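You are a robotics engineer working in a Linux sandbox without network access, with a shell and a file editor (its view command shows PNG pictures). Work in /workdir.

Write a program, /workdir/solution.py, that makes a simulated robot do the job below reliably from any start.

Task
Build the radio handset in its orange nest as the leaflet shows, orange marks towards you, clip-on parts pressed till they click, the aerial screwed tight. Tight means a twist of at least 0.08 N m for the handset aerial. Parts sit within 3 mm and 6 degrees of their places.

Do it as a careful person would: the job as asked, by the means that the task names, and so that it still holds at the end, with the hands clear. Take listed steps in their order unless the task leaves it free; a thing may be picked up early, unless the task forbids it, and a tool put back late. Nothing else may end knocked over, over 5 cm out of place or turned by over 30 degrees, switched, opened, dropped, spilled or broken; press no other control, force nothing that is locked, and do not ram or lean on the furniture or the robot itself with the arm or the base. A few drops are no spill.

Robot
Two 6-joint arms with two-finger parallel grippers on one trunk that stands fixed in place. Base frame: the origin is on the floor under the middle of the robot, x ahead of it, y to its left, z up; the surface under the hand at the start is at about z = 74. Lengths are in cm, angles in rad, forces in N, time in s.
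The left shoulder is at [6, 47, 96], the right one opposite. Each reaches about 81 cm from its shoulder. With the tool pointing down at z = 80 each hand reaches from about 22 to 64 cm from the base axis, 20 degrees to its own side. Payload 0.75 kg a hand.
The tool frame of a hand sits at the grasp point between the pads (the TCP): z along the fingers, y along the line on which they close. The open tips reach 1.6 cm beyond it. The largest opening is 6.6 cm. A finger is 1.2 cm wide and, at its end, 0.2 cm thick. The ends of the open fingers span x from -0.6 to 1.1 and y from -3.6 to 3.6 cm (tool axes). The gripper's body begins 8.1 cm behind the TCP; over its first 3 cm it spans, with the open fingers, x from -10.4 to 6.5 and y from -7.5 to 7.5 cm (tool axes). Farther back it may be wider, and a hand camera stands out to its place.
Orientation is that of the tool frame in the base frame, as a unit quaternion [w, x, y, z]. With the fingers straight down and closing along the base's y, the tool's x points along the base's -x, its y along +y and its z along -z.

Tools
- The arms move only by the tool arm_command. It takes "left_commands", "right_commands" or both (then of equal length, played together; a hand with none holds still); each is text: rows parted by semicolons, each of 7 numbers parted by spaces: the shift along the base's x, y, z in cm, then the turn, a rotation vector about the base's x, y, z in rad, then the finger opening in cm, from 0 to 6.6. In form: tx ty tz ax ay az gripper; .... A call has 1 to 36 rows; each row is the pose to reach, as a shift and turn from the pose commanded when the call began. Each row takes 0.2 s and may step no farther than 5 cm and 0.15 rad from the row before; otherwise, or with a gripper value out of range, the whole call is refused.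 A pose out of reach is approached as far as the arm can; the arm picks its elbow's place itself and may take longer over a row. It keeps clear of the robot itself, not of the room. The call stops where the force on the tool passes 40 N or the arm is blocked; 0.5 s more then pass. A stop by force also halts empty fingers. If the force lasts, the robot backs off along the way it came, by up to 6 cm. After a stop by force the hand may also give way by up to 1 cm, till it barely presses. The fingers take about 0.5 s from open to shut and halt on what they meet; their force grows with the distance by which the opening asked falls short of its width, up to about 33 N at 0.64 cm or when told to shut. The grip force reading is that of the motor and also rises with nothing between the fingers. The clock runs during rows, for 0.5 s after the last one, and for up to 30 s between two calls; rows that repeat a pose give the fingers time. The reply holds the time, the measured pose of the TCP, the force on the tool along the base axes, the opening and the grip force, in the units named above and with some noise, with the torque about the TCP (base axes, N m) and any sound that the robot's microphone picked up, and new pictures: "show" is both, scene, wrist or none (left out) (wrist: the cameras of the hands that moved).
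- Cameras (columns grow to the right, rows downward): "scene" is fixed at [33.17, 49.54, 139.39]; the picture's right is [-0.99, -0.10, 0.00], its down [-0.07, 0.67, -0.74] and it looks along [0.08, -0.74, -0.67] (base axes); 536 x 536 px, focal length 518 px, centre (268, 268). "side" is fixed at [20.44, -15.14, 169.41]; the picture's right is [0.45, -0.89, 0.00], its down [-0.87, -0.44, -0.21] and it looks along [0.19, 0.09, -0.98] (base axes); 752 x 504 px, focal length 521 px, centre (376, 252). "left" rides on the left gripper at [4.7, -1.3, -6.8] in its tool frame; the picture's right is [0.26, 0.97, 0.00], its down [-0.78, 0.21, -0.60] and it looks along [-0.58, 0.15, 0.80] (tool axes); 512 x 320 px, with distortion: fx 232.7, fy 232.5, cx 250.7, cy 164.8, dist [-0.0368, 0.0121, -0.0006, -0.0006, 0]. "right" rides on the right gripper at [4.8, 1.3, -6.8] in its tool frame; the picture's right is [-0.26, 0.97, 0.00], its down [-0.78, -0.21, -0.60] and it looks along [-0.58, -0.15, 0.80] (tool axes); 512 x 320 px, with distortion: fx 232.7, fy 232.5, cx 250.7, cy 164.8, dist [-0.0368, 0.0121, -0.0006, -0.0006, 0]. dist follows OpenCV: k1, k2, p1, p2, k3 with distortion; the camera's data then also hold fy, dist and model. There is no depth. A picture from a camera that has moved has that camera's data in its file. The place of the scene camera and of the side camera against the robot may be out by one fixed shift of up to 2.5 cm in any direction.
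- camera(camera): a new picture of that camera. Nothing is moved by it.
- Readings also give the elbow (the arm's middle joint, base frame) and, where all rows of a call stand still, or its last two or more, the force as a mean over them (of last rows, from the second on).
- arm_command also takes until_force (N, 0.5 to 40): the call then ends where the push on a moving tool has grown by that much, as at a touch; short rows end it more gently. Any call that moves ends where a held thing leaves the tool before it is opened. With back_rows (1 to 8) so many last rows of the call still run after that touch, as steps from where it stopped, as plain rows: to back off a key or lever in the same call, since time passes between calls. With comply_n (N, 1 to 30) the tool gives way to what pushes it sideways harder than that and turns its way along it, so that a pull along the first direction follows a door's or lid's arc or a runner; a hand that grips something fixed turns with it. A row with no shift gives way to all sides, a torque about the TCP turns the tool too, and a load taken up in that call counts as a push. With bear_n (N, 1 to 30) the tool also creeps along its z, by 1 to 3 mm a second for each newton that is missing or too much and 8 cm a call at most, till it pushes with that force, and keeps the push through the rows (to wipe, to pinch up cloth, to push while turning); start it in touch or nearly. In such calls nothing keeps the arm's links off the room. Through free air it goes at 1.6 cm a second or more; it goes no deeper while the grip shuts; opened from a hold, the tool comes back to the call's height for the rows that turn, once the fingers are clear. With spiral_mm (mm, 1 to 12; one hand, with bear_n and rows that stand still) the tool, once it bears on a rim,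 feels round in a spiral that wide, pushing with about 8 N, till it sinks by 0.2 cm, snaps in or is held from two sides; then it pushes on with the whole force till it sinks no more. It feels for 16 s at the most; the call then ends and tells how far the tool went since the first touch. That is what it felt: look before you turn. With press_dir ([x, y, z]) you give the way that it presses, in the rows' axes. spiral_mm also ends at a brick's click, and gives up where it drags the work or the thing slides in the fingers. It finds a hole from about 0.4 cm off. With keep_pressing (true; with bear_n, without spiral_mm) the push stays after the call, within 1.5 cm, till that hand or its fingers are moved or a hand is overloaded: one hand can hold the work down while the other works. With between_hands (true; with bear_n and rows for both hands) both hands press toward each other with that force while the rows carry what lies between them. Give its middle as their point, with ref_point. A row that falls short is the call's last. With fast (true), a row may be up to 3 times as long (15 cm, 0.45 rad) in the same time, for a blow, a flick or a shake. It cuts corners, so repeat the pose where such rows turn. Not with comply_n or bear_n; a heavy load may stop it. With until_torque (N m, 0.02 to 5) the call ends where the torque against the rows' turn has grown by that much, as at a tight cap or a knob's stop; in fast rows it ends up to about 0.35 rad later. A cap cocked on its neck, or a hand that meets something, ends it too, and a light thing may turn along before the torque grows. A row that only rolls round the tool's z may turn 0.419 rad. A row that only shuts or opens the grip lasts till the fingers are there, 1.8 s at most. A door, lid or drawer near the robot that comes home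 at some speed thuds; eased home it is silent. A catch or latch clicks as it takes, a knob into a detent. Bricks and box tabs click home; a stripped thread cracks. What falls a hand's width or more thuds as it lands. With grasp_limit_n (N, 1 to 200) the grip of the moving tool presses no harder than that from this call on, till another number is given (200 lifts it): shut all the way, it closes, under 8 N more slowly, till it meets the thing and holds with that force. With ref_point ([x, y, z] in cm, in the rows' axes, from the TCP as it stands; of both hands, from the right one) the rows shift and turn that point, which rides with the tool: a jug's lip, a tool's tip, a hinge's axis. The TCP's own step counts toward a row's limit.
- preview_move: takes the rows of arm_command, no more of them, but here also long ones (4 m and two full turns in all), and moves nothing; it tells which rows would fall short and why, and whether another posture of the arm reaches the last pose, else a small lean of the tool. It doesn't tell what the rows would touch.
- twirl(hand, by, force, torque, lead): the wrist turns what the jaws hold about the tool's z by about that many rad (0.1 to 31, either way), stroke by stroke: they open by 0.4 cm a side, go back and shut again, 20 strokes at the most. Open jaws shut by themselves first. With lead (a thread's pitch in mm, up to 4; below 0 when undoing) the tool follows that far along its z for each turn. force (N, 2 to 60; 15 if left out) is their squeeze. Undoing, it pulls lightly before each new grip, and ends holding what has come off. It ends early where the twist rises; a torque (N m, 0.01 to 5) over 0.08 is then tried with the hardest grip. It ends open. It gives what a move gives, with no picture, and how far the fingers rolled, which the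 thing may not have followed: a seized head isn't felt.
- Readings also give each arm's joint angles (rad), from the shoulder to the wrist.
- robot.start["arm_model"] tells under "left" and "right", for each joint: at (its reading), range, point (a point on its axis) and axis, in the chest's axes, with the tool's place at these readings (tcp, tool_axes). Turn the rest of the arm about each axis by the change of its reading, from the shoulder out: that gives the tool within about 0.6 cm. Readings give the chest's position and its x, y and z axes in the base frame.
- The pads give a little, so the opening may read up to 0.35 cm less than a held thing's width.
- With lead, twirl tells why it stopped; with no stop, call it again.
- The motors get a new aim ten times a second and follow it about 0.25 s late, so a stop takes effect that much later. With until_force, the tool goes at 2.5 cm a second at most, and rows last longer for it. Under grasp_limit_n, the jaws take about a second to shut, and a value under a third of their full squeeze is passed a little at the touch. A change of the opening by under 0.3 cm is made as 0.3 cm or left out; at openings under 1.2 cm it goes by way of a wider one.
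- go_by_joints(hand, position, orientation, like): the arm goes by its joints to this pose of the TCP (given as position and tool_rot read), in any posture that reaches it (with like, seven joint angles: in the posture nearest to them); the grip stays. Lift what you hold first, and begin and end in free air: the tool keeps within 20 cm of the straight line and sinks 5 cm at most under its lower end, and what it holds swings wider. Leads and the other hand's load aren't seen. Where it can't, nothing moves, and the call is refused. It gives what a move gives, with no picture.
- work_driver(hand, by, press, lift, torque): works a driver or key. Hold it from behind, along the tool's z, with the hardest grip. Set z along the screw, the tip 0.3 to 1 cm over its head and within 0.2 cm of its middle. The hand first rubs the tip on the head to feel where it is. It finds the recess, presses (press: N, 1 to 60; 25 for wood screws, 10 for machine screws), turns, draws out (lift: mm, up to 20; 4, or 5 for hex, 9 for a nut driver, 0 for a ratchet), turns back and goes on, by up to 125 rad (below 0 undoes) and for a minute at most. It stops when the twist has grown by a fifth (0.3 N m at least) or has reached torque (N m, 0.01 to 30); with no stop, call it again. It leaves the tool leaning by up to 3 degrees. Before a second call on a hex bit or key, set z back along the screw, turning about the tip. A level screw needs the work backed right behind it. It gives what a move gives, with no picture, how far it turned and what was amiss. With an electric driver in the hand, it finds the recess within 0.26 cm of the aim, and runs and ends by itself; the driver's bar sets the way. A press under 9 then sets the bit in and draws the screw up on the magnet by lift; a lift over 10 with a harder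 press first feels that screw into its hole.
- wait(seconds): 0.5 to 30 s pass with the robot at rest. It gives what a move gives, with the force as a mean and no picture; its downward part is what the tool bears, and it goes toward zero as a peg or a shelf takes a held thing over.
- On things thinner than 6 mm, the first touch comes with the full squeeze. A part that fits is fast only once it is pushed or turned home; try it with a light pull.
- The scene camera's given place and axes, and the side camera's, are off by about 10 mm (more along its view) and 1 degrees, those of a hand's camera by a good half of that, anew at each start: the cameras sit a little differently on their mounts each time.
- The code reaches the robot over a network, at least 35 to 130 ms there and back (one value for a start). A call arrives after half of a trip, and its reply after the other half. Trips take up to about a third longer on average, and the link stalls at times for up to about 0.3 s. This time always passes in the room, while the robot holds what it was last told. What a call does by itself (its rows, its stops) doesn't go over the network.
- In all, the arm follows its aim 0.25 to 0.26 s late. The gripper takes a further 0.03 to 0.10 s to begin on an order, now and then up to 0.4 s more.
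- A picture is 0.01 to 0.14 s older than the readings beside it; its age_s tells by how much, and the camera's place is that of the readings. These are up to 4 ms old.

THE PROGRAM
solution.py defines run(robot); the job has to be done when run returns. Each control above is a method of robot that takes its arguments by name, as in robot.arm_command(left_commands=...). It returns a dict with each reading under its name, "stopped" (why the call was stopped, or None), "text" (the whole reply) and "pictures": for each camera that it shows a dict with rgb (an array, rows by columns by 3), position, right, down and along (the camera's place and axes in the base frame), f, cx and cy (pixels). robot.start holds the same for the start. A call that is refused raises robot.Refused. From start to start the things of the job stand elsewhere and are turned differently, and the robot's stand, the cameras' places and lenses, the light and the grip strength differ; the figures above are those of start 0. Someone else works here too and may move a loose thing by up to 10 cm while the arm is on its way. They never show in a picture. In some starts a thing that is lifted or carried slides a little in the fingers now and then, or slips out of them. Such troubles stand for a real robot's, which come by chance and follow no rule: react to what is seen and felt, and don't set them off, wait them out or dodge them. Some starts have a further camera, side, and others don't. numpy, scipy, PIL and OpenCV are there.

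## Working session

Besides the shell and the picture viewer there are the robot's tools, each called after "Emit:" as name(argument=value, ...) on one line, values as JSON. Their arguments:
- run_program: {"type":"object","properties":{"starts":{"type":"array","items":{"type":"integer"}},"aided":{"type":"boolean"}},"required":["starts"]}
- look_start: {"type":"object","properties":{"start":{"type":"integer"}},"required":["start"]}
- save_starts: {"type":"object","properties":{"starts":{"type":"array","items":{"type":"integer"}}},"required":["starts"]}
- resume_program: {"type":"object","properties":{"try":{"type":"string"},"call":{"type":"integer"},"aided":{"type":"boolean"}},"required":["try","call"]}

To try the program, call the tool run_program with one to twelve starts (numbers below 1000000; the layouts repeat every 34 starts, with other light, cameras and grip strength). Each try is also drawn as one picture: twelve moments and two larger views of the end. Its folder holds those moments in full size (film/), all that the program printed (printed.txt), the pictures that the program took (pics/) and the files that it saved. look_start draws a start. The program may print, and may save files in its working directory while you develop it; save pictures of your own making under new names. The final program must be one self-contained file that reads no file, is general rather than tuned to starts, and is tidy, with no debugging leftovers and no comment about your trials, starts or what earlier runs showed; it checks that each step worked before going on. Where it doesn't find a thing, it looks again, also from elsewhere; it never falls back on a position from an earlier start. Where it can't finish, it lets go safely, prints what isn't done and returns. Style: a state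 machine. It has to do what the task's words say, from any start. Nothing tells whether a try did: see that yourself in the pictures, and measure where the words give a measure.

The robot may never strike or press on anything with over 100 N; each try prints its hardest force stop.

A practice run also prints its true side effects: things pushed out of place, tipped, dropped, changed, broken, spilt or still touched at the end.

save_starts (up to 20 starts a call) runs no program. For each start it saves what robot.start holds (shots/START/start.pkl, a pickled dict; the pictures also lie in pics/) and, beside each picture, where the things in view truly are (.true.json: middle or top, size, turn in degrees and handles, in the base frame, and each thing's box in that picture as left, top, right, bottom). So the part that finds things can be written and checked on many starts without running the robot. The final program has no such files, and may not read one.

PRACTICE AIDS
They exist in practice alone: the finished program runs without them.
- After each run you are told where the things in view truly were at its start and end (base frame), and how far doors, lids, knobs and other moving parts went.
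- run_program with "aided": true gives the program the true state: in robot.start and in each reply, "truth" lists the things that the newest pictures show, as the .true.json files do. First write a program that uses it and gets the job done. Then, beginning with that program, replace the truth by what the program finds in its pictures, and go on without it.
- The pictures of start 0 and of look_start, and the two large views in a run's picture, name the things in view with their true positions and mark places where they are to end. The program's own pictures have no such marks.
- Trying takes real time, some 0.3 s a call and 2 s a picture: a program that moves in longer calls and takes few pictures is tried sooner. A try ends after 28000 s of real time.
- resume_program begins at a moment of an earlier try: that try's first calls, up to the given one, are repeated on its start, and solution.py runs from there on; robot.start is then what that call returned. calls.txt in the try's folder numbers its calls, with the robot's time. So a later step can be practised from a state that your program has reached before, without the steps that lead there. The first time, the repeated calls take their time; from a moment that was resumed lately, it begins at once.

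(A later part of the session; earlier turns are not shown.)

```bash
cd /workdir; cat src/00_head.py src/10_geom.py src/20_parts.py src/35_hand.py
```

```text
"""Builds the radio handset in its nest. Lengths are in cm, angles in rad, forces in N."""

from collections import Counter
from contextlib import suppress
from dataclasses import dataclass, field
from enum import Enum, auto
from functools import cache, cached_property
from itertools import cycle, product

import cv2
import numpy as np
from scipy.spatial import ConvexHull
from scipy.spatial.transform import Rotation

PAINTS = ['plain', 'dark', 'light', 'orange', 'yellow', 'green', 'blue', 'red', 'screw']
PIXEL_ORIGIN = 0.5
# ---------------------------------------------------------------- geometry

X, Y, Z = np.eye(3)


def turn(vector):
    """Rotation matrix of a rotation vector."""
    return cv2.Rodrigues(np.asarray(vector, float))[0]


def rotvec(matrix):
    return Rotation.from_matrix(matrix).as_rotvec()


def frame(rotation=np.eye(3), place=(0, 0, 0)):
    out = np.zeros(np.shape(rotation)[:-2] + (4, 4))
    out[..., :3, :3], out[..., :3, 3], out[..., 3, 3] = rotation, place, 1
    return out


def shift(x=0.0, y=0.0, z=0.0):
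    return frame(place=(x, y, z))


def inverse(pose):
    back = pose[:3, :3].T
    return frame(back, -back @ pose[:3, 3])


def apply(pose, points):
    return np.asarray(points, float) @ pose[:3, :3].T + pose[:3, 3]


def placed(poses, points):
    """The points at each of the poses."""
    return points @ np.swapaxes(poses[:, :3, :3], 1, 2) + poses[:, None, :3, 3]


def raised(pose, height):
    return shift(z=height) @ pose


def squared_up(matrix):
    u, _, v = np.linalg.svd(matrix)
    return u @ v


def unit(vector):
    return vector / (np.linalg.norm(vector, axis=-1, keepdims=True) + 1e-12)


def nudge(pose, step):
    """The pose after a turn and a shift, both in its own axes."""
    return pose @ frame(turn(step[:3]), step[3:])


def gap(pose, other):
    """The step that nudges pose to other."""
    between = inverse(pose) @ other
    return np.r_[rotvec(between[:3, :3]), between[:3, 3]]


def carried(local):
    """How a thing at this pose on a carrier is nudged as the carrier is."""
    back = local[:3, :3].T
    return np.block([[back, np.zeros((3, 3))], [back @ np.cross(np.eye(3), local[:3, 3]).T, back]])


def angle_between(a, b):
    return float(np.arccos(np.clip(unit(a) @ unit(b), -1, 1)))


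def aligning(a, b):
    """The least rotation that takes direction a to direction b."""
    return turn(unit(np.cross(a, b)) * angle_between(a, b))


def spun(pose, angle, about):
    """The pose after a turn about the upright line through a point."""
    rotation = turn(angle * Z)
    return frame(rotation, about - rotation @ about) @ pose


def heading(pose):
    return float(np.arctan2(pose[1, 0], pose[0, 0]))


def wrapped(angle):
    return (angle + np.pi) % (2 * np.pi) - np.pi


class Shape:
    """A rigid thing as convex solids, which hide, and as points on edges, which are matched."""

    SPACING = 0.16

    def __init__(self):
        self.solids, self.corners, self.rows, self.dots = [], [], [], []

    def edge(self, a, b, one, other, paint, crease=1.0):
        """An edge between faces with the normals one and other; crease 0 shows only as an outline."""
        a, b = np.asarray(a, float), np.asarray(b, float)
        count = max(1, int(round(np.linalg.norm(b - a) / self.SPACING)))
        for k in (np.arange(count) + 0.5) / count:
            self.rows.append(np.r_[a + k * (b - a), unit(b - a), one, other, crease, PAINTS.index(paint)])

    def solid(self, corners):
        corners = np.asarray(corners, float)
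        self.corners.append(corners)
        self.solids.append(np.unique(ConvexHull(corners).equations.round(6), axis=0))
        return self

    def box(self, xs, ys, zs, paint, crease=1.0, hollow=False):
        """A solid box, or the edges of a hollow that is open at the top."""
        spans = np.array([sorted(xs), sorted(ys), sorted(zs)], float)
        faces = np.array([(1, -1), (1, -1), (1, 1)] if hollow else [(-1, 1)] * 3)
        if not hollow:
            self.solid(list(product(*spans)))
        for along, i, j in product(range(3), (0, 1), (0, 1)) if paint else ():
            first, second = (along + 1) % 3, (along + 2) % 3
            a, b, one, other = np.zeros((4, 3))
            a[along], b[along] = spans[along]
            a[first] = b[first] = spans[first, i]
            a[second] = b[second] = spans[second, j]
            one[first], other[second] = faces[first, i], faces[second, j]
            self.edge(a, b, one, other, paint, crease)
        return self

    def outline(self, xs, ys, zs, paint):
        """The edges of a box that hides nothing."""
        self.box(xs, ys, zs, paint)
        del self.solids[-1], self.corners[-1]
        return self

    def lathe(self, x, y, profile, paint, crease=1.0):
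        """A convex turned solid about an upright axis; the profile lists (radius, height) from below."""
        profile = np.array(profile, float)
        sides = 32 if profile[:, 0].max() > 0.45 else 16
        around = np.arange(sides + 1) * 2 * np.pi / sides
        spoke = np.c_[np.cos(around), np.sin(around), 0 * around]
        middle = unit(spoke[:-1] + spoke[1:])
        base = np.array([x, y, 0.0])
        self.solid([base + r * s + z * Z for r, z in profile for s in spoke[:-1:sides // 16]])
        slopes = [(0, -1), *unit(np.diff(profile, axis=0)[:, ::-1] * [1, -1]), (0, 1)]
        for k, (r, z) in enumerate(profile):
            below, above = slopes[k], slopes[k + 1]
            for s in range(sides):
                normal = above[0] * middle[s] + above[1] * Z
                self.rows.append(np.r_[base + r * middle[s] + z * Z, np.cross(Z, middle[s]),
                                       below[0] * middle[s] + below[1] * Z, normal, crease, PAINTS.index(paint)])
                if k + 1 < len(profile):
                    self.edge(base + r * spoke[s] + z * Z, base + profile[k + 1, 0] * spoke[s] + profile[k + 1, 1] * Z,
                              above[0] * middle[s - 1] + above[1] * Z, normal, paint, 0.0)
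        return self

    def patch(self, outline, normal, paint, facing=0.15):
        """A flat mark or the mouth of a hole, which shows while it faces the eye at least so much."""
        outline = np.asarray(outline, float)
        for a, b in zip(outline, np.roll(outline, -1, axis=0)):
            outward = unit(np.cross(b - a, normal))
            self.edge(a, b, normal, outward * np.sign(outward @ (a - outline.mean(axis=0))), paint, -facing)
        return self

    def disc(self, x, y, z, radius, paint, normal=Z):
        around = np.linspace(0, 2 * np.pi, max(12, int(32 * radius)), endpoint=False)
        radius /= np.cos(np.pi / len(around))
        return self.patch(np.c_[x + radius * np.cos(around), y + radius * np.sin(around), z + 0 * around], normal, paint)

    def dot(self, paint, normal, *points):
        """Places on the surface that have this paint."""
        self.dots += [np.r_[point, normal, PAINTS.index(paint)] for point in points]
        return self

    def rim(self, x, y, half_x, half_y, thickness, zs, paint, crease=1.0):
        """Four walls round an opening of these half sizes."""
        for k in (-1, 1):
            self.box((x + k * half_x, x + k * (half_x + thickness)),
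                     (y - half_y - thickness, y + half_y + thickness), zs, paint, crease)
            self.box((x - half_x, x + half_x), (y + k * half_y, y + k * (half_y + thickness)), zs, paint, crease)
        return self

    def add(self, other, pose=np.eye(4)):
        rows = np.array(other.rows).reshape(-1, 14)
        rows[:, :12] = (rows[:, :12].reshape(-1, 3) @ pose[:3, :3].T).reshape(-1, 12)
        rows[:, :3] += pose[:3, 3]
        self.rows = [*self.rows, *rows]
        self.corners += [apply(pose, c) for c in other.corners]
        self.solids += [planes @ inverse(pose) for planes in other.solids]
        return self

    @cached_property
    def table(self):
        return np.array(self.rows).reshape(-1, 14)

    @cached_property
    def hull(self):
        corners = np.vstack(self.corners)
        return corners[ConvexHull(corners).vertices]

    @cached_property
    def centre(self):
        return (self.hull.min(axis=0) + self.hull.max(axis=0)) / 2

    def holds(self, points, grow=0.0):
        """Which of the points lie inside the solids, grown by so much."""
        inside = np.zeros(points.shape[:-1], bool)
        for corners, planes in zip(self.corners, self.solids):
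            near = ((points > corners.min(axis=0) - grow) & (points < corners.max(axis=0) + grow)).all(axis=-1)
            inside[near] |= (points[near] @ planes[:, :3].T + planes[:, 3] < grow).all(axis=1)
        return inside

    def hides(self, eye, points, grow=-0.012):
        """Which of the points the solids, grown by so much, hide from the eye."""
        if not self.solids:
            return np.zeros(len(points), bool)
        planes = np.vstack(self.solids).astype(np.float32)
        starts = np.cumsum([0] + [len(s) for s in self.solids[:-1]])
        height = (planes[:, :3] @ eye + planes[:, 3] - grow).astype(np.float32)[:, None]
        rate = planes[:, :3] @ (points - eye).T.astype(np.float32)
        crossing = -height / np.where(np.abs(rate) < 1e-9, np.float32(1e-9), rate)
        enter = np.maximum.reduceat(np.where(rate <= -1e-9, crossing, np.float32(0)), starts)
        leave = np.minimum.reduceat(np.where(rate > -1e-9, crossing, np.float32(1)), starts)
        return (enter < leave).any(axis=0)
# ---------------------------------------------------------------- the kit
# A part's own axes: x to the user's right, -y towards the user, z up from its underside.

NEST_TOP, CASE_FLOOR, CASE_TOP, BOARD_TOP, COVER_TOP, SHAFT_TOP = 0.5, 0.32, 1.1, 1.18, 3.18, 2.6
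STICK_X, STUD, LENS_PIN, BUTTON_PIN, SOCKET = 4.2, (0, 1.5), (-1.3, -1.4), (1.1, -1.3), (0, 1.1)
UPRIGHT, ON_SIDE, ON_EDGE, UPSIDE_DOWN = np.eye(3), turn(np.pi / 2 * X), turn(np.pi / 2 * Y), turn(np.pi * X)
ROUND, THREAD = 24, 6 * np.pi
FULL_SQUEEZE = 200.0


def nest_shape():
    shape = Shape().box((-9.15, 9.15), (-4.35, 4.35), (0, NEST_TOP), 'orange')
    fence = (NEST_TOP, NEST_TOP + 0.27)
    for i in (-1, 1):
        shape.box((i * 7.05, i * 7.44), (-3.35, 3.35), fence, 'plain', 0.6)
        for j in (-1, 1):
            shape.box((i * 4.56, i * 7.05), (j * 2.95, j * 3.35), fence, 'plain', 0.6)
            shape.disc(i * 8.51, j * 3.7, NEST_TOP, 0.28, 'screw')
    return shape.dot('orange', Z, *product((-8, 0, 8), (-2, 2), [NEST_TOP]))


def marked(shape, half, low, high):
    outline = [(-half, -2.91, low), (half, -2.91, low), (half, -2.91, high), (-half, -2.91, high)]
    return shape.patch(outline, -Y, 'orange').dot('orange', -Y, *product((-1, 0, 1), [-2.91], [(low + high) / 2]))


def case_shape():
    floor, top = CASE_FLOOR, CASE_TOP
    shape = Shape().outline((-7, 7), (-2.9, 2.9), (0, top), 'dark').box((-4.72, 4.72), (-2.9, 2.9), (0, floor), None)
    shape.box((-4.72, 4.72), (-2.63, 2.63), (floor, top), 'plain', hollow=True)
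    shape.rim(0, 0, 2.45, 1.34, 0.22, (floor, floor + 0.27), 'plain', 0.6)
    for k in (-1, 1):
        shape.box((k * 4.72, k * 7), (-2.9, 2.9), (0, top), None).box((-4.72, 4.72), (k * 2.63, k * 2.9), (floor, top), None)
        shape.box((k * 6.5, k * 6.66), (-2.56, 2.56), (top, top + 0.34), 'plain')
        shape.lathe(k * 5.62, 1.1, [(0.29, top), (0.29, top + 0.33)], 'light')
        shape.dot('light', Z, (k * 5.62, 1.1, top + 0.33)).dot('dark', Z, (k * 5.62, -1.1, top), (k * 3.7, 0, floor))
    return marked(shape.dot('dark', Y, *product((-1, 0, 1), [2.9], [0.7])), 2.02, 0.38, 1.06)


def battery_shape():
    shape = Shape().box((-2.34, 2.06), (-1.25, 1.25), (0.07, 1.66), 'orange', 0.5)
    terminals = Shape().lathe(-0.85, 0.62, [(0.35, 2.03), (0.35, 2.4)], 'plain').lathe(-0.85, -0.62, [(0.27, 2.03), (0.27, 2.4)], 'plain')
    shape.add(terminals, frame(ON_EDGE)).dot('orange', Z, *product((-2, 1.7), (-0.9, 0.9), [1.67]))
    return shape.dot('orange', -X, *product([-2.4], (-0.62, 0.62), [0.85])).dot('orange', -Z, (0, 0, 0.03)).dot(
        'orange', Y, (0, 1.27, 0.85)).dot('orange', -Y, (0, -1.27, 0.85))


def board_shape():
    top = BOARD_TOP
    shape = Shape().box((-6.4, 6.4), (-2.3, 2.3), (top - 0.16, top), 'green')
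    for k, paint in ((-1, 'blue'), (1, 'yellow')):
        shape.rim(k * STICK_X, 0, 1.365, 1.365, 0.195, (top, top + 0.29), paint)
        shape.box((k * 4.84, k * 6.4), (-2.25, 2.25), (0, top - 0.16), 'plain')
        shape.dot(paint, Z, *product((k * STICK_X - 1.45, k * STICK_X + 1.45), (-1.45, 1.45), [top + 0.27]))
    shape.rim(*SOCKET, 0.675, 0.42, 0.22, (top, top + 0.33), 'dark')
    shape.lathe(*BUTTON_PIN, [(0.3, top), (0.3, top + 0.28)], 'dark')
    return shape.dot('green', Z, *product((-STICK_X, -1.8, 1.8, STICK_X), (-0.5, 0.5), [top]))


def crystal_shape():
    """A mirror-like can with rounded edges: only the flats that face the eye stand out."""
    shape, outer, flat = Shape().box((-0.63, 0.63), (-0.38, 0.38), (0.02, 1.38), None), (0.65, 0.4, 0.7), (0.57, 0.32, 0.595)
    for axis, side in product(range(3), (-1, 1)):
        normal, u, v = side * np.eye(3)[axis], *(np.eye(3)[k] * flat[k] for k in (axis - 1, axis - 2))
        shape.patch(0.7 * Z + outer[axis] * normal + [u + v, u - v, -u - v, v - u], normal, 'plain', 0.4)
    return shape


def stick_shape(paint):
    shape = Shape().box((-1.29, 1.29), (-1.29, 1.29), (0, 1.26), paint, 0.6).lathe(0, 0, [(0.93, 1.26), (0.5, 1.94)], 'dark', 0.5)
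    shape.lathe(0, 0, [(0.46, 1.94), (0.46, SHAFT_TOP)], 'plain', 0.5).lathe(0, 0, [(0.3, SHAFT_TOP), (0.3, 3.06)], 'plain', 0.5)
    for out in (X, Y, -X, -Y):
        shape.dot(paint, out, 1.3 * out + 0.6 * Z).dot('dark', unit(out + 0.5 * Z), 0.73 * out + 1.6 * Z)
    return shape.dot(paint, -Z, (0, 0, 0))


def cover_shape():
    top = COVER_TOP
    shape = Shape().box((-7, 7), (-2.9, 2.9), (0, top), 'plain')
    for x, y, radius in ((-STICK_X, 0, 1.075), (STICK_X, 0, 1.075), (*BUTTON_PIN, 0.7)):
        shape.disc(x, y, top, radius, 'dark').dot('dark', Z, (x, y, top))
    shape.lathe(*LENS_PIN, [(0.29, top), (0.29, top + 0.3)], 'dark').lathe(*STUD, [(0.2, top), (0.2, top + 0.8)], 'plain')
    shape.dot('light', Z, (-1.1, 1.3, top), (1.3, 1.4, top), (-6.2, 0, top), (6.2, 0, top))
    return marked(shape, 1.78, 0.04, 0.66)


def knob_shape(profile, paint, bore):
    radius, height = profile[0][0], profile[-1][1]
    shape = Shape().lathe(0, 0, profile, paint, 0).disc(0, 0, 0, bore, 'dark', -Z)
    for out in (X, Y, -X, -Y):
        shape.dot(paint, out, radius * out + 0.4 * height * Z)
        shape.dot(paint, Z, 0.1 * out + height * Z)
    return shape


def aerial_shape():
    shape = Shape().lathe(0, 0, [(0.97, 0), (0.97, 1.92), (0.28, 2.62)], 'dark', 0)
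    shape.lathe(0, 0, [(0.28, 2.62), (0.28, 8.14)], 'dark', 0).lathe(0, 0, [(0.39, 8.14), (0.39, 8.85)], 'dark', 0)
    for out in (X, Y, -X, -Y):
        shape.dot('dark', out, 0.95 * out + Z, 0.28 * out + 5 * Z, 0.37 * out + 8.5 * Z)
    return shape.dot('dark', Z, 8.95 * Z)


@dataclass
class Hold:
    """Two opposite faces to pinch: the axis that joins them, the box between them, and points to pinch at.

    A hold that is not firm only serves to shift the part; one with yaws may be turned so about the upright through it.
    """
    axis: int
    spans: tuple
    points: list
    cost: float = 0.0
    squeeze: float = FULL_SQUEEZE
    firm: bool = True
    yaws: tuple = (0.0,)


class Body:
    """A rigid thing that looks alike in so many turns, with its pose on its carrier: the floor (None), the nest or a hand."""

    def __init__(self, name, shape, symmetry, rests):
        self.name, self.shape, self.symmetry, self.rests = name, shape, symmetry, rests
        self.carrier = self.local = None
        self.fitted, self.ends_alike = False, name == 'crystal'

    @property
    def known(self):
        return self.local is not None

    @property
    def pose(self):
        return self.local if self.carrier is None else self.carrier.pose @ self.local

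    @property
    def middle(self):
        return apply(self.pose, self.shape.centre)

    def correct(self, step):
        if self.known:
            self.local = nudge(self.local, step)

    def about_middle(self, rotation):
        return frame(rotation, self.shape.centre - rotation @ self.shape.centre)

    def turns(self, count=None):
        """The changes of pose that make no difference, as far as is known."""
        turns = [frame(turn(angle * Z)) for angle in np.linspace(0, 2 * np.pi, count or self.symmetry, endpoint=False)]
        return np.array(turns + [self.about_middle(UPSIDE_DOWN) @ pose for pose in turns if self.ends_alike])

    def looks(self):
        """The changes of pose that a camera cannot tell."""
        if self.name == 'crystal':
            return np.array([self.about_middle(turn(k * np.pi / 2 * Y) @ side) for k in range(4) for side in (UPRIGHT, UPSIDE_DOWN)])
        return self.turns(360 if self.symmetry == ROUND else None)

    def nearest(self, pose, like, by_looks=False):
        """Of the poses that are the same as this one, that which is turned least from like."""
        poses = pose @ (self.looks() if by_looks or self.symmetry == ROUND else self.turns())
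        return poses[np.einsum('nij,ij->n', poses[:, :3, :3], like[:3, :3]).argmax()]

    def alike(self, pose, other):
        step = gap(self.nearest(pose, other, by_looks=True), other)
        return np.linalg.norm(step[:3]) < 0.2 and np.linalg.norm(step[3:]) < 0.8

    def resting(self, rotation, place):
        """The pose with this rotation in which the thing stands on a point."""
        offset = rotation @ self.shape.centre
        offset[2] = (self.shape.hull @ rotation[2]).min()
        return frame(rotation, place - offset)


class Part(Body):
    """A part of the kit. It meets its host from entry above its seat on; its joint is loose, a clip or a thread."""

    def __init__(self, name, shape, host, seat, entry, symmetry, rests, holds, joint='clip'):
        super().__init__(name, shape, symmetry, rests)
        self.host, self.seat, self.entry, self.holds, self.joint = host, seat, entry, holds, joint
        self.last_seen, self.turned = None, 0.0
        self.sure = self.doubted = self.caught = False


def kit():
    """The parts in the leaflet's order."""
    ledge = NEST_TOP + CASE_TOP
    deck, roof = ledge + BOARD_TOP, ledge + COVER_TOP
    tumbling = (UPRIGHT, ON_SIDE, UPSIDE_DOWN)

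    def along(xs, z):
        return [(x, 0, z) for x in xs]

    def round_hold(radius, low, high, x=0.0, y=0.0, **more):
        return Hold(1, ((x - 0.25, x + 0.25), (y - radius, y + radius), (low, high)),
                    [(x, y, z) for z in np.linspace(low, high, int((high - low) / 0.35) + 2)[1:-1]], **more)

    def stick(paint, x):
        return Part(f'{paint} stick', stick_shape(paint), 'board', shift(x, 0, deck), 0.4, 4, (ON_SIDE, UPRIGHT),
                    [Hold(1, ((-1.3, 1.3), (-1.3, 1.3), (0, 1.25)), along((0,), 0.6) + along((-0.5, 0, 0.5), 0.9)),
                     Hold(2, ((-0.3, 0.3), (-0.3, 0.3), (0, 3.06)), along((0,), 1.5), 4.0, firm=False)])

    def cap(paint, x):
        return Part(f'{paint} cap', knob_shape([(0.88, 0), (0.88, 1.13), (0.76, 1.36)], paint, 0.35), f'{paint} stick',
                    shift(x, 0, deck + SHAFT_TOP), 0.55, ROUND, tumbling, [round_hold(0.9, 0, 1.2)])

    return [
        Part('case', case_shape(), 'nest', shift(0, 0, NEST_TOP), 0.3, 1, (UPRIGHT,),
             [Hold(1, ((-7, 7), (-2.9, 2.9), (0, CASE_TOP)), along((-3, -1.5, 0, 1.5, 3), 0.6))], 'loose'),
        Part('battery', battery_shape(), 'case', shift(0.05, 0, NEST_TOP + CASE_FLOOR + 0.05), 0.3, 1, (UPRIGHT, ON_SIDE),
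             [Hold(1, ((-2.4, 2.0), (-1.3, 1.3), (0.1, 1.6)), along((-1, 0, 1), 0.9)),
              Hold(0, ((-2.4, 2.4), (-1.0, 1.0), (0.5, 1.2)), along((0,), 0.85), 3.0),
              Hold(2, ((-2.4, 2.0), (-1.2, 1.2), (0, 1.7)), along((0,), 0.85), 1.0)], 'loose'),
        Part('board', board_shape(), 'case', shift(0, 0, ledge), 0.4, 1, (UPRIGHT,),
             [Hold(1, ((-6.4, 6.4), (-2.3, 2.3), (0.85, 1.4)), along((-3, -1.5, 0, 1.5, 3), 1.13))]),
        Part('crystal', crystal_shape(), 'board', shift(*SOCKET, deck), 0.4, 2, (ON_SIDE, UPRIGHT),
             [Hold(0, ((-0.65, 0.65), (-0.4, 0.4), (0, 1.4)), along((0,), 0.7) + along((0,), 1.0)),
              Hold(1, ((-0.65, 0.65), (-0.4, 0.4), (0, 1.4)), along((0,), 0.7) + along((0,), 1.0)),
              Hold(2, ((-0.65, 0.65), (-0.4, 0.4), (0, 1.4)), along((0,), 0.7))]),
        Part('button', knob_shape([(0.585, 0), (0.585, 2.26), (0.43, 2.48)], 'green', 0.38), 'board', shift(*BUTTON_PIN, deck),
             0.4, ROUND, (ON_SIDE, UPRIGHT, UPSIDE_DOWN), [round_hold(0.6, 0, 2.2)]),
        stick('blue', -STICK_X), stick('yellow', STICK_X),
        Part('cover', cover_shape(), 'board', shift(0, 0, ledge), 0.4, 1, (UPRIGHT,),
             [Hold(1, ((-7, 7), (-2.9, 2.9), (0, COVER_TOP)), along((-5, -3, -1.5, 0, 1.5, 3, 5), 2.0), squeeze=11.0),
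              round_hold(0.2, COVER_TOP, COVER_TOP + 0.8, *STUD, cost=5.0, firm=False, yaws=np.radians(range(0, 180, 30)))]),
        Part('aerial', aerial_shape(), 'cover', shift(*STUD, roof), 0.8, ROUND, (UPRIGHT, ON_SIDE),
             [round_hold(0.95, 0, 1.95), round_hold(0.28, 3.2, 5.0, cost=3.0, firm=False)], 'thread'),
        Part('lens', knob_shape([(0.585, 0), (0.585, 0.85), (0.48, 1.13), (0.2, 1.33)], 'red', 0.35), 'cover', shift(*LENS_PIN, roof),
             0.4, ROUND, tumbling, [round_hold(0.6, 0, 1.0)]),
        cap('blue', -STICK_X), cap('yellow', STICK_X)]
# ---------------------------------------------------------------- the gripper

TIP = 1.6
PAD_X = 0.34
# Sections of a finger: z, then its span along x and, from the pad outwards, along y.
FINGER = np.array([(TIP, -0.154, 0.833, 0.0, 0.162), (-0.9, -1.019, 1.343, 0.232, 1.245), (-2.2, -1.6, 1.6, 0.25, 1.85),
                   (-5.5, -3.4, 1.6, 0.25, 2.0)])
KNUCKLE = np.array([(-3.0, -1.0, 1.8, 0.6, 3.4), (-5.5, -3.0, 2.0, 0.6, 4.0)])
# The corners of the open gripper that the robot keeps clear of its own trunk.
CORNERS = np.array([*product((-1.8, 1.9), (-3.7, 3.7), [TIP]), *product((-2.0, 2.0), (-5.5, 5.5), [-4.0]),
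                    *product((-3.4, 6.5), (-8.1, 0, 8.1), [-8.1]), *product([6.5], (-3, 3), [-5.6]), *product([-10.4], (-3, 3), [-11])])


def section(row, width, side):
    z, x0, x1, y0, y1 = row
    return np.array([(x0, y0, z), (x1, y0, z), (x1, y1, z), (x0, y1, z)]) * [1, side, 1] + side * width / 2 * Y


def finger_shape(width):
    """The outlines of the fingers' ends."""
    shape = Shape()
    for side in (-1, 1):
        tip, root = (section(row, width, side) for row in FINGER[:2])
        shape.solid(np.vstack([tip, root]))
        normals = unit(np.cross(tip - root, np.roll(root, -1, axis=0) - root))
        normals *= np.sign((normals * (root - shape.corners[-1].mean(axis=0))).sum(axis=1, keepdims=True))
        for k in range(4):
            shape.edge(tip[k], root[k], normals[k - 1], normals[k], 'dark', 0)
            shape.edge(tip[k], tip[(k + 1) % 4], normals[k], Z, 'dark', 0)
    return shape


def lattice(xs, ys, zs, spacing):
    return np.array(list(product(*(np.linspace(a, b, int(np.ceil((b - a) / spacing)) + 1) for a, b in (xs, ys, zs)))))


def finger_points(rows, count, width, opening):
    """Points on the space that both fingers sweep between two widths."""
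    steps = np.linspace(0, 1, count)[:, None]
    return np.array([(x, side * y, z) for z, x0, x1, y0, y1 in rows[0] + steps * (rows[1] - rows[0])
                     for x in (x0, (x0 + x1) / 2, x1) for y in (width / 2 + y0, opening / 2 + y1) for side in (-1, 1)])


@cache
def gripper_points(width, opening):
    """The gripper's surface, in three groups from the fingertips to the body."""
    around = np.linspace(0, 2 * np.pi, 12, endpoint=False)
    wrist = [(4 * np.cos(a), 4 * np.sin(a), z) for a in around for z in (-13, -16, -19, -22)]
    return (finger_points(FINGER[:2], 7, width, opening),
            np.vstack([finger_points(rows, 4, width, opening) for rows in (FINGER[1:3], FINGER[2:], KNUCKLE)]),
            np.vstack([lattice((-10.4, 6.5), (-7.5, 7.5), (-8.1, -8.1), 1.9), lattice((3.0, 6.4), (-3.4, 3.4), (-7.0, -5.6), 1.7), wrist]))


def block_fingers(view, mount, width):
    """Marks the pixels that the fingers cover."""
    for side, rows in product((-1, 1), (FINGER[:2], FINGER[1:3], FINGER[2:], KNUCKLE)):
        corners = np.vstack([section(row, width, side) for row in rows])
        pixels = view.project(apply(inverse(mount), corners))
        cv2.fillConvexPoly(view.blocked, cv2.convexHull(np.round(pixels).astype(np.int32)), 1)
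    view.blocked = cv2.dilate(view.blocked, cv2.getStructuringElement(cv2.MORPH_ELLIPSE, (7, 7)))


def find_mount(view, told, width):
    """Where the camera truly sits on the gripper, from the fingers in its picture."""
    shape, prior = finger_shape(width), inverse(told)
    firm = firmness(prior, np.eye(3), 0.006, [0.35, 0.35, 0.7], about=told[:3, 3])
    starts = sorted((slide_search(view, shape, shift(z=z) @ prior, 28) for z in np.arange(-1.6, 1.7, 0.4)), key=lambda s: -s[0])
    match = max((refine(view, shape, pose, prior, firm) for _, pose in starts[:3]), key=lambda m: m.share)
    return inverse(match.pose), match.share
```

```bash
cd /workdir; cat src/30_vision.py src/40_arm.py src/45_belief.py
```

```text
# ---------------------------------------------------------------- matching shapes to pictures

# What rises across an outline towards the inside of a thing of each paint, as weights of red, green and blue.
RISES = np.array([(0, 0, 0), (-.33, -.33, -.33), (.33, .33, .33), (1, -.2, -.8), (.55, .45, -1), (-.8, 1, -.2),
                  (-.65, -.35, 1), (1, -.6, -.4), (-.8, .1, 1)], np.float32)
# The middle and half width of the hues from orange to red, in degrees.
HUES = ((21, 11), (47, 12), (140, 35), (220, 25), (354, 13))
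FARTHEST = 40


class View:
    """One picture, white-balanced, with its lens."""

    def __init__(self, picture):
        rgb = np.asarray(picture['rgb'], np.float32)
        coarse = cv2.resize(rgb, None, fx=0.125, fy=0.125, interpolation=cv2.INTER_AREA).reshape(-1, 3)
        grey = coarse[np.ptp(coarse, axis=1) < 0.3 * coarse.max(axis=1)]
        grey = grey if len(grey) > 50 else coarse
        bright = grey[grey.sum(axis=1) >= np.percentile(grey.sum(axis=1), 70)]
        self.rgb = rgb / np.maximum(np.median(bright, axis=0), 1).astype(np.float32)
        self.size = np.array(rgb.shape[1::-1])
        self.focal = np.array([picture['f'], picture.get('fy', picture['f'])], float)
        self.middle = np.array([picture['cx'], picture['cy']], float) - PIXEL_ORIGIN
        self.lens = np.array(picture.get('dist', np.zeros(5)), float)
        self.told = frame(squared_up(np.array([picture[k] for k in ('right', 'down', 'along')], float).T),
                          picture['position'])
        self.blocked = np.zeros(rgb.shape[:2], np.uint8)

    def project(self, points):
        """Pixels of points that are given in the camera's axes."""
        flat = points[..., :2] / np.maximum(points[..., 2:], 0.3)
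        x, y = flat[..., 0], flat[..., 1]
        k1, k2, p1, p2 = self.lens[:4]
        r2 = np.minimum(x * x + y * y, 3.0)
        scale = 1 + r2 * (k1 + r2 * k2)
        bent = np.stack([x * scale + 2 * p1 * x * y + p2 * (r2 + 2 * x * x),
                         y * scale + 2 * p2 * x * y + p1 * (r2 + 2 * y * y)], -1)
        return bent * self.focal + self.middle

    def rays(self, pixels):
        matrix = np.array([[self.focal[0], 0, self.middle[0]], [0, self.focal[1], self.middle[1]], [0, 0, 1]])
        flat = cv2.undistortPoints(np.asarray(pixels, float).reshape(-1, 1, 2), matrix, self.lens).reshape(-1, 2)
        return np.c_[flat, np.ones(len(flat))]

    def on_level(self, pixels, z):
        """Where the rays through these pixels meet the level z."""
        rays = self.rays(pixels) @ self.pose[:3, :3].T
        return self.pose[:3, 3] + rays * ((z - self.pose[2, 3]) / np.minimum(rays[:, 2:], -1e-3))

    def shows(self, pixels, border=3):
        inside = ((pixels >= border) & (pixels <= self.size - 1 - border)).all(axis=-1)
        spots = np.clip(np.round(pixels), 0, self.size - 1).astype(int)
        return inside & (self.blocked[spots[..., 1], spots[..., 0]] == 0)

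    def sample(self, pixels, image=None):
        pixels = np.asarray(pixels, np.float32)
        flat = pixels.reshape(len(pixels), -1, 2)
        out = cv2.remap(self.rgb if image is None else image, flat, None, cv2.INTER_LINEAR, borderMode=cv2.BORDER_REPLICATE)
        return out.reshape(pixels.shape[:-1] + out.shape[2:])

    @cached_property
    def paints(self):
        """For each pixel and paint, how well the one suits the other (0 to 1)."""
        soft = cv2.GaussianBlur(self.rgb, (0, 0), 0.8)
        hue, value = cv2.cvtColor(soft, cv2.COLOR_RGB2HSV)[..., 0], soft.max(axis=2)
        vivid = np.clip((np.ptp(soft, axis=2) / (value + 0.1) - 0.17) / 0.18, 0, 1)
        greys = [np.clip(level / 0.2, 0, 1) * (1 - vivid) for level in (0.62 - value, value - 0.42)]
        tints = [np.clip(1.5 - np.abs((hue - middle + 180) % 360 - 180) / width, 0, 1) * vivid for middle, width in HUES]
        return np.stack([1 - vivid, *greys, *tints], -1)

    @cached_property
    def slopes(self):
        """The gradient against the local brightness, with a border: its products xx, xy, yy, and what it is for each paint."""
        soft = cv2.GaussianBlur(self.rgb, (0, 0), 1.2)
        level = cv2.GaussianBlur(self.rgb.max(axis=2), (0, 0), 3)[..., None] + 0.15
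        dx, dy = (cv2.copyMakeBorder(cv2.Sobel(soft, cv2.CV_32F, *d, scale=0.125) / level, *[FARTHEST] * 4, cv2.BORDER_CONSTANT)
                  for d in ((1, 0), (0, 1)))
        third = np.full(3, 1 / 3, np.float32)
        return ((dx * dx) @ third, (dx * dy) @ third, (dy * dy) @ third), (dx @ RISES.T, dy @ RISES.T)

    @cached_property
    def hidden(self):
        return np.pad(self.blocked > 0, FARTHEST, constant_values=True)


@dataclass
class Edges:
    """The edge points of a shape that a view should show."""
    index: np.ndarray
    points: np.ndarray
    pixels: np.ndarray
    normals: np.ndarray
    paints: np.ndarray
    weights: np.ndarray


@dataclass
class Match:
    """A shape's pose in the camera's axes, the share and number of edge points that agree, and their information."""
    pose: np.ndarray
    share: float = 0.0
    count: float = 0.0
    information: np.ndarray = field(default_factory=lambda: np.zeros((6, 6)))


def visible_edges(view, shape, pose, screens=(), most=700):
    """screens are other (shape, pose) that may stand in front."""
    table, eye = shape.table, inverse(pose)[:3, 3]
    sight = unit(eye - table[:, :3])
    one, other = (sight * table[:, 6:9]).sum(axis=1), (sight * table[:, 9:12]).sum(axis=1)
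    crease = table[:, 12]
    outline = ((one > 0) != (other > 0)) & (crease >= 0)
    keep = outline | ((crease > 0) & (one > 0.05) & (other > 0.05)) | ((crease < 0) & (one > -crease))
    keep &= np.abs((sight * table[:, 3:6]).sum(axis=1)) < 0.95
    seen = apply(pose, table[:, :3])
    index = np.flatnonzero(keep & (seen[:, 2] > 2) & view.shows(view.project(seen)))
    index = index[::1 + len(index) // (3 * most)]
    index = index[~shape.hides(eye, table[index, :3] + 0.02 * sight[index])]
    for screen, place in screens:
        back = inverse(place)
        index = index[~screen.hides(back[:3, 3], apply(back, seen[index]), grow=0.1)]
    index = index[::1 + len(index) // most]
    rows, seen = table[index], seen[index]
    pixels = view.project(seen)
    along = view.project(seen + 0.01 * rows[:, 3:6] @ pose[:3, :3].T) - pixels
    normals = unit(along[:, ::-1] * [1, -1])
    outward = np.where(crease[index, None] < 0, rows[:, 9:12], rows[:, 6:9] + rows[:, 9:12])
    normals *= np.sign(((view.project(seen + 0.01 * outward @ pose[:3, :3].T) - pixels) * normals).sum(axis=1, keepdims=True))
    bounding = outline[index] | (crease[index] < 0)
    return Edges(index, rows[:, :3], pixels, normals, rows[:, 13].astype(int) * bounding,
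                 np.where(bounding, 1.0, 0.5 * crease[index]))


def edge_strength(plain, rise, paints):
    """How well a gradient along the outward normal, of this size and this rise of the paint, suits an edge."""
    return np.where(paints[:, None] > 0, np.maximum(0.3 * plain - rise, 0), plain)


def edge_offsets(view, edges, reach):
    """How far along its normal each edge truly lies, and how clear it is (0 to 1)."""
    step = 0.5 if reach < 4 else 1.0
    across = np.arange(-np.ceil(reach / step) * step - 1.5, np.ceil(reach / step) * step + 1.51, step)
    normals = edges.normals[:, None, None]
    spots = (edges.pixels[:, None, None] + across[None, :, None, None] * normals
             + np.array([-1.5, -0.5, 0.5, 1.5])[None, None, :, None] * normals[..., ::-1] * [1, -1])
    colours = view.sample(spots).mean(axis=2)
    span = int(round(2 / step))
    level = colours.max(axis=2).mean(axis=1)[:, None, None] + 0.15
    slope = (colours[:, span:] - colours[:, :-span]) / level
    strength = edge_strength(np.linalg.norm(slope, axis=2) / np.sqrt(3), (slope @ RISES[edges.paints, :, None])[..., 0], edges.paints)
    before, here, after = strength[:, :-2], strength[:, 1:-1], strength[:, 2:]
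    places = across[span // 2 + 1:-span // 2 - 1]
    peaks = np.where((here >= before) & (here > after), here, 0)
    best = (np.sqrt(peaks) * np.exp(-0.5 * (places / reach) ** 2)).argmax(axis=1)
    pick = np.arange(len(best)), best
    bend = np.minimum(before[pick] - 2 * here[pick] + after[pick], -1e-6)
    offsets = places[best] + step * np.clip(0.5 * (before[pick] - after[pick]) / bend, -0.5, 0.5)
    clear = np.clip((peaks[pick] - 0.025) / 0.07, 0, 1)
    return offsets, clear * view.shows(edges.pixels + offsets[:, None] * edges.normals, 2)


def edge_jacobian(view, edges, pose):
    """How each edge moves along its normal as the pose is nudged."""
    seen = apply(pose, edges.points)
    scaled = edges.normals * view.focal / seen[:, 2:]
    pull = np.c_[scaled, -(scaled * seen[:, :2]).sum(axis=1) / seen[:, 2]] @ pose[:3, :3]
    return np.c_[np.cross(edges.points, pull), pull]


def firmness(pose, axes, turns, shifts, about=(0, 0, 0)):
    """Information that holds a pose within these spreads, along axes (given like the pose), about a point of its own."""
    own = pose[:3, :3].T @ axes
    mix = np.zeros((6, 6))
    mix[:3, :3] = mix[3:, 3:] = own.T
    mix[3:, :3] = own.T @ np.cross(np.eye(3), np.asarray(about, float)).T
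    return mix.T @ np.diag(1 / np.square(np.r_[np.broadcast_to(turns, 3), np.broadcast_to(shifts, 3)])) @ mix


def refine(view, shape, pose, prior, firm, screens=(), reaches=(6, 4, 2.5, 1.5, 1.5)):
    """Moves the pose till the shape's edges lie on the picture's, held towards the prior by firm."""
    match = Match(pose)
    for reach in reaches:
        edges = visible_edges(view, shape, pose, screens)
        if len(edges.index) < 8:
            return Match(pose)
        offsets, clear = edge_offsets(view, edges, reach)
        jacobian = edge_jacobian(view, edges, pose)
        pulled, step = gap(pose, prior), np.zeros(6)
        spread = 0.5 + 0.2 * reach
        for width in (1.5 * reach, reach, max(0.6 * reach, 1.0)):
            left = offsets - jacobian @ step
            weights = clear * edges.weights / (1 + (2 * left / width) ** 2) ** 2 / spread ** 2
            information = jacobian.T @ (jacobian * weights[:, None])
            step = np.linalg.solve(information + firm, jacobian.T @ (weights * offsets) + firm @ pulled)
        pose = nudge(pose, step)
        agree = (edges.weights * clear * np.exp(-0.5 * ((offsets - jacobian @ step) / 0.7) ** 2)).sum()
        match = Match(pose, agree / edges.weights.sum(), agree, information)
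    return match


def slide_search(view, shape, pose, radius, screens=()):
    """The best fit among sideways shifts by up to radius pixels, as (score, pose)."""
    edges = visible_edges(view, shape, pose, screens, most=130)
    if len(edges.index) < 8:
        return 0.0, pose
    radius = int(min(radius, FARTHEST))
    step = 2 if radius < 20 else 3
    span = np.arange(-(radius // step) * step, radius + 1, step)
    moves = np.stack(np.meshgrid(span, span), -1).reshape(-1, 2)
    strides = [1, view.hidden.shape[1]]
    cells = ((np.round(edges.pixels).astype(int) + FARTHEST) @ strides)[:, None] + moves @ strides
    (xx, xy, yy), (dx, dy) = view.slopes
    x, y = edges.normals.T.astype(np.float32)[..., None]
    plain = np.sqrt(np.abs(x * x * xx.take(cells) + 2 * x * y * xy.take(cells) + y * y * yy.take(cells)))
    painted = cells * len(RISES) + edges.paints[:, None]
    strength = np.tanh(edge_strength(plain, x * dx.take(painted) + y * dy.take(painted), edges.paints) / 0.05)
    scores = edges.weights @ np.where(view.hidden.take(cells), 0.2, strength) / edges.weights.sum()
    best = (scores - 0.04 * (moves ** 2).sum(axis=1) / radius ** 2).argmax()
    middle = apply(pose, edges.points).mean(axis=0)
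    ray = view.rays(view.project(middle) + moves[best])[0]
    return scores[best], shift(*(ray * middle[2] - middle)) @ pose


def lettering(view, pose):
    """Whether the battery's label reads the right way round at this pose, from -1 to 1: its upper line is the longer one."""
    ink = lattice((-1.5, -0.9), (0.4, 0.7), (1.68, 1.68), 0.1)
    pixels = view.project(apply(pose, np.stack([ink, ink * [-1, -1, 1] - 0.28 * X])))
    if unit(inverse(pose)[:3, 3] - ink[0])[2] < 0.3 or not view.shows(pixels).all():
        return 0.0
    red, _, blue = view.sample(pixels).mean(axis=1).T
    return np.clip(5 * (blue / (red + 0.01)) @ [1, -1], -1, 1)


def bore(view, shape, pose):
    """Whether the end of a knob that faces the eye looks as it should, from -1 to 1: the lower one is hollow, and so darker inside."""
    facing = unit(inverse(pose)[:3, 3] - shape.centre)[2]
    circle = spins(2, np.arange(12) * np.pi / 6)[..., 0]
    end, radius = (2 * shape.centre, 0.39) if facing > 0 else (0 * Z, 0.47)
    pixels = view.project(apply(pose, end + np.stack([0.12 * circle, radius * circle])))
    if not view.shows(pixels).all():
        return 0.0
    middle, rim = view.sample(pixels).max(axis=2)
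    closed = np.clip((np.median(middle) / (np.percentile(rim, 20) + 0.005) - 0.85) / 0.12, -1, 1)
    return closed * np.sign(facing) * np.clip(5 * abs(facing) - 1, 0, 1)


def paint_agreement(view, shape, pose, screens=()):
    """How well the shape's paints are seen where they should be (0 to 1); None where none is in view."""
    dots, eye = np.array(shape.dots).reshape(-1, 7), inverse(pose)[:3, 3]
    sight, seen = unit(eye - dots[:, :3]), apply(pose, dots[:, :3])
    shown = ((sight * dots[:, 3:6]).sum(axis=1) > 0.2) & view.shows(view.project(seen))
    shown &= ~shape.hides(eye, dots[:, :3] + 0.05 * dots[:, 3:6])
    for screen, place in screens:
        back = inverse(place)
        shown &= ~screen.hides(back[:3, 3], apply(back, seen))
    if not shown.any():
        return None
    columns, rows = np.round(view.project(seen[shown])).astype(int).T
    paints = dots[shown, 6].astype(int)
    suits = view.paints[rows, columns, paints]
    return np.mean([suits[paints == paint].mean() for paint in np.unique(paints)])
# ---------------------------------------------------------------- the arms

SIDES = {'left': 1, 'right': -1}
UPPER_ARM, FOREARM, HAND = np.array([5.955, 0, 30.0]), 30.0, 19.97
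CRANK = np.arctan2(UPPER_ARM[0], UPPER_ARM[2])
LOWEST = np.array([-2.9, -1.7, CRANK + 0.27, -2.9, 0.25, -2.93])
HIGHEST = np.array([2.9, 1.2, 2.9, 2.9, 2.08, 2.93])
DOWN = np.diag([-1.0, 1.0, -1.0])
WIDEST = 6.6

# The joints are springs (N m per rad) that sag under the arm's weight and stick within a band (rad).
STIFFNESS = np.array([90.0, 225.0, 215.0, 48.0, 78.0, 20.0])
SAG_BY_TOOL = np.array([0, 0.15, 0.10, 0.35, 0.35, 0]) * 1e-3
SAG_BY_WRIST = np.array([0, 0.26, 0.23, 0, 0, 0]) * 1e-3
BAND = np.array([4.3, 2.5, 8.0, 1.5, 1.5, 3.5]) * 1e-3
BAND_BY_SAG = np.array([0, 0.5, 0, 0, 0, 0])


class Setback(Exception):
    """A step did not work out; the message says how."""


def strain(joints):
    """What speaks against postures; without bound where they cannot be taken."""
    room = np.minimum(joints - LOWEST, HIGHEST - joints)
    cost = (np.maximum(0, 1 - room / [0.2, 0.2, 0.25, 0.3, 0.25, 0.25]) ** 2) @ [1, 2, 4, 2, 3, 1] + 0.15 * joints[..., 3] ** 2
    return np.where((room > 0).all(axis=-1), cost, np.inf)


def spins(axis, angles):
    """Rotations about the y (1) or z (2) axis."""
    out = np.zeros(np.shape(angles) + (3, 3))
    a, b = (axis + 1) % 3, (axis + 2) % 3
    out[..., axis, axis] = 1
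    out[..., a, a] = out[..., b, b] = np.cos(angles)
    out[..., b, a] = np.sin(angles)
    out[..., a, b] = -out[..., b, a]
    return out


class Linkage:
    """The geometry of one arm: waist, shoulder, elbow, forearm roll, wrist pitch, wrist roll."""

    def __init__(self, side, chest):
        self.shoulder = np.asarray(chest, float) + [6.0, 47.0 * SIDES[side], 0]
        self.signs = np.where([1, 0, 0, 1, 0, 1], -SIDES[side], 1)

    def chain(self, joints):
        """The tool's pose, and a point on and the direction of each joint's axis."""
        rotation, place, points, axes = np.eye(3), self.shoulder + 0 * joints[..., :3], [], []
        links = (0 * Z, UPPER_ARM, 0 * Z, FOREARM * Z, 0 * Z, HAND * Z)
        for axis, sign, angle, link in zip((2, 1, 1, 2, 1, 2), self.signs, np.transpose(joints), links):
            rotation = rotation @ spins(axis, sign * angle)
            points.append(place)
            axes.append(sign * rotation[..., axis])
            place = place + rotation @ link
        return frame(rotation, place), np.array(points), np.array(axes)

    def tool(self, joints):
        return self.chain(joints)[0]

    def jacobian(self, joints, point=None):
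        """How the tool turns, and how a point on it shifts, for each joint (base axes)."""
        tool, points, axes = self.chain(joints)
        return np.c_[axes, np.cross(axes, (tool[:3, 3] if point is None else point) - points)].T

    def solve(self, poses):
        """Joint angles for one tool pose or many; out of reach, the elbow comes out straight."""
        wrist = poses[..., :3, 3] - HAND * poses[..., :3, 2] - self.shoulder
        upper = np.linalg.norm(UPPER_ARM)
        bend = np.arccos(np.clip(((wrist ** 2).sum(axis=-1) - upper ** 2 - FOREARM ** 2) / (2 * upper * FOREARM), -1, 1))
        waist = np.arctan2(wrist[..., 1], wrist[..., 0])
        lean = (np.arctan2(np.hypot(wrist[..., 0], wrist[..., 1]), wrist[..., 2])
                - np.arctan2(FOREARM * np.sin(bend), upper + FOREARM * np.cos(bend)))
        rest = np.swapaxes(spins(2, waist) @ spins(1, lean + bend), -1, -2) @ poses[..., :3, :3]
        return self.signs * np.stack([waist, lean - CRANK, bend + CRANK, np.arctan2(rest[..., 1, 2], rest[..., 0, 2]),
                                      np.arccos(np.clip(rest[..., 2, 2], -1, 1)),
                                      np.arctan2(rest[..., 2, 1], -rest[..., 2, 0])], -1)

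    def sag(self, joints):
        tool, points, axes = self.chain(joints)
        return (SAG_BY_TOOL * np.cross(tool[:3, 3] - points, axes)[:, 2]
                + SAG_BY_WRIST * np.cross(points[4] - points, axes)[:, 2])


class Arm:
    """Moves one arm in the joint angles that its motors read, making up for sag and friction."""

    def __init__(self, robot, side):
        self.robot, self.side = robot, side
        self.linkage = Linkage(side, robot.start['chest position'])
        self.bias, self.lean = np.zeros(6), np.zeros(6)
        self.aim, self.opening = None, WIDEST
        self.clicked, self.lost = False, True
        self.read(robot.start)

    def read(self, reply):
        self.reply = reply
        joints = np.delete(reply[self.side + '_joint angles'], 2)
        missing = reply[self.side + '_position'] - self.linkage.tool(joints)[:3, 3]
        self.joints = joints + np.linalg.pinv(self.linkage.jacobian(joints)[3:]) @ missing
        self.width = reply[self.side + '_width']
        self.force = np.array(reply.get(self.side + '_mean force', reply[self.side + '_wrist_force']), float)
        self.clicked |= any(word in str(reply.get('heard')) for word in ('snap', 'click'))

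    def regain(self):
        """Makes the commanded pose known again; for free air only."""
        aim = np.clip(self.joints - self.linkage.sag(self.joints), LOWEST - 0.1, HIGHEST + 0.1)
        pose = self.linkage.tool(aim)
        self.aim, self.bias, self.lean = aim, np.zeros(6), np.zeros(6)
        with suppress(self.robot.Refused):
            self.read(self.robot.go_by_joints(hand=self.side, position=pose[:3, 3].tolist(), like=np.insert(aim, 2, 0).tolist(),
                                              orientation=np.roll(Rotation.from_matrix(pose[:3, :3]).as_quat(), 1).tolist()))
            self.lost = False

    def aim_for(self, joints, lean):
        sag = self.linkage.sag(joints)
        return joints - sag - self.bias + lean * (BAND + BAND_BY_SAG * np.abs(sag))

    def send(self, aims, openings=None, **options):
        """Commands these joint angles, a row each, or more rows where the step is too long for one."""
        rows, before = [], self.aim
        for aim, opening in zip(aims, np.broadcast_to(self.opening if openings is None else openings, len(aims))):
            step = np.linalg.norm(gap(self.linkage.tool(before), self.linkage.tool(aim)).reshape(2, 3), axis=1)
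            count = int(max(step / [0.145, 4.8])) + 1
            rows += [(before + (aim - before) * k / count, opening) for k in range(1, count + 1)]
            before = aim
        while rows:
            now, rows = rows[:36], rows[36:]
            origin = self.linkage.tool(self.aim)
            poses = [self.linkage.tool(aim) for aim, _ in now]
            text = ';'.join(' '.join(f'{number:.5f}' for number in (*(pose - origin)[:3, 3],
                                                                    *rotvec(pose[:3, :3] @ origin[:3, :3].T), opening))
                            for pose, (_, opening) in zip(poses, now))
            self.read(self.robot.arm_command(**{self.side + '_commands': text}, **({} if rows else options)))
            self.aim, self.opening = now[-1]
            if self.reply['stopped']:
                self.aim, self.lost = self.aim_for(self.joints, 0), True
                if 'until_torque' in options and 'torque' in self.reply['stopped']:
                    return
                raise Setback(f'the {self.side} arm was stopped: {self.reply["stopped"]}')

    def follow(self, path, openings=None, **options):
        """Goes through these joint angles, leaning on each joint the way that it has to go."""
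        aims, before = [], self.joints
        for joints in path:
            self.lean = np.clip(self.lean + (joints - before) / 0.001, -1, 1)
            aims.append(self.aim_for(joints, self.lean))
            before = joints
        self.send(aims, openings, **options)

    def give(self, joints, force, point=None, torque=(0, 0, 0)):
        """By how much the joints yield when the tool pushes with this force at a point."""
        return self.linkage.jacobian(joints, point).T @ np.r_[torque, np.asarray(force) / 100] / STIFFNESS
# ---------------------------------------------------------------- what is known, and how well


class Calibration:
    """What an arm's readings miss: joint offsets, flex under its weight, play that changes as it moves, the gripper's seat."""

    PLAY = np.array([3.0, 3.0, 3.0, 5.0, 5.0, 5.0]) * 1e-3
    SPREADS = np.r_[[0.03] * 6, [1.0] * 6, PLAY, [0.006] * 3, [0.1] * 3]

    def __init__(self, linkage, mount):
        self.linkage, self.mount = linkage, mount
        self.values = np.zeros(24)
        self.seen_from = None

    def correct(self, step):
        self.values = self.values + step

    def error(self, joints):
        offsets, flex, play, _ = self.values.reshape(4, 6)
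        return offsets + flex * self.linkage.sag(joints) + play

    def tool(self, joints):
        return nudge(self.linkage.tool(joints + self.error(joints)), self.values[18:])

    def joints_for(self, tools, near=None):
        """The readings at which the tool truly takes one pose, or roughly many poses like those near these readings."""
        joints = self.linkage.solve(tools @ inverse(nudge(np.eye(4), self.values[18:])))
        return joints - self.error(joints - self.error(joints) if near is None else near)

    def sensitivity(self, joints, pose):
        """How a thing that rides with the tool is nudged by each of the values."""
        by_joints = np.kron(np.eye(2), pose[:3, :3].T) @ self.linkage.jacobian(joints + self.error(joints), pose[:3, 3])
        return np.c_[by_joints, by_joints * self.linkage.sag(joints), by_joints, carried(inverse(self.tool(joints)) @ pose)]


class Belief:
    """A Kalman filter over the arms' calibrations and the poses of the nest and the parts."""

    FLOOR = np.diag(np.square([0.002] * 3 + [0.015] * 3))

    def __init__(self):
        self.cov, self.slots = np.zeros((0, 0)), {}

    def reset(self, member, cov):
        """From now on the member is known this well, and apart from all else."""
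        if member not in self.slots:
            self.slots[member] = slice(len(self.cov), len(self.cov) + len(cov))
            self.cov = np.pad(self.cov, (0, len(cov)))
        slot = self.slots[member]
        self.cov[slot], self.cov[:, slot] = 0, 0
        self.cov[slot, slot] = cov

    def loosen(self, member, cov):
        self.cov[self.slots[member], self.slots[member]] += cov

    def drift(self, calibration, joints):
        """Forgets as much of an arm's play as its way from the last picture to these readings calls for."""
        if calibration.seen_from is not None:
            way = np.abs(joints - calibration.seen_from)
            kept = np.exp(-(way.max() / 0.6) ** 1.5 - 0.04 * np.tanh(way / 0.003))
            index = self.slots[calibration].start + np.arange(12, 18)
            calibration.values[12:18] *= kept
            self.cov[index] *= kept[:, None]
            self.cov[:, index] *= kept
            self.cov[index, index] += (1 - kept ** 2) * calibration.PLAY ** 2
        calibration.seen_from = joints

    def sensitivity(self, view, body):
        """How the body's pose against the camera is nudged by each unknown."""
        out = np.zeros((6, len(self.cov)))
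        out[:, self.slots[body]] = np.eye(6)
        if body.carrier is not view.hand:
            out[:, self.slots[view.hand.calibration]] = -view.hand.calibration.sensitivity(view.joints, body.pose)
            if body.carrier:
                out[:, self.slots[body.carrier]] = carried(body.local)
        return out

    def spread(self, view, body):
        """The covariance of the body's pose against the camera."""
        sensitivity = self.sensitivity(view, body)
        return sensitivity @ self.cov @ sensitivity.T + self.FLOOR

    def hand_spread(self, view, pose):
        """The covariance, against the camera, that the arm alone gives to a fixed thing seen at this pose."""
        sensitivity, slot = view.hand.calibration.sensitivity(view.joints, view.pose @ pose), self.slots[view.hand.calibration]
        return sensitivity @ self.cov[slot, slot] @ sensitivity.T

    def absorb(self, view, body, match):
        """Takes in a match that was made with the present spread as its prior."""
        sensitivity, firm = self.sensitivity(view, body), np.linalg.inv(self.spread(view, body))
        gain = self.cov @ sensitivity.T @ firm
        before = view.sees(body)
        wanted = sensitivity @ gain @ gap(before, match.pose)
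        self.correct(gain @ gap(before, match.pose))
        self.correct(gain @ (wanted - gap(before, view.sees(body))))
        self.cov -= gain @ (np.linalg.inv(firm) - np.linalg.inv(firm + match.information)) @ gain.T
        self.cov = (self.cov + self.cov.T) / 2

    def correct(self, step):
        for member, slot in self.slots.items():
            member.correct(step[slot])
```

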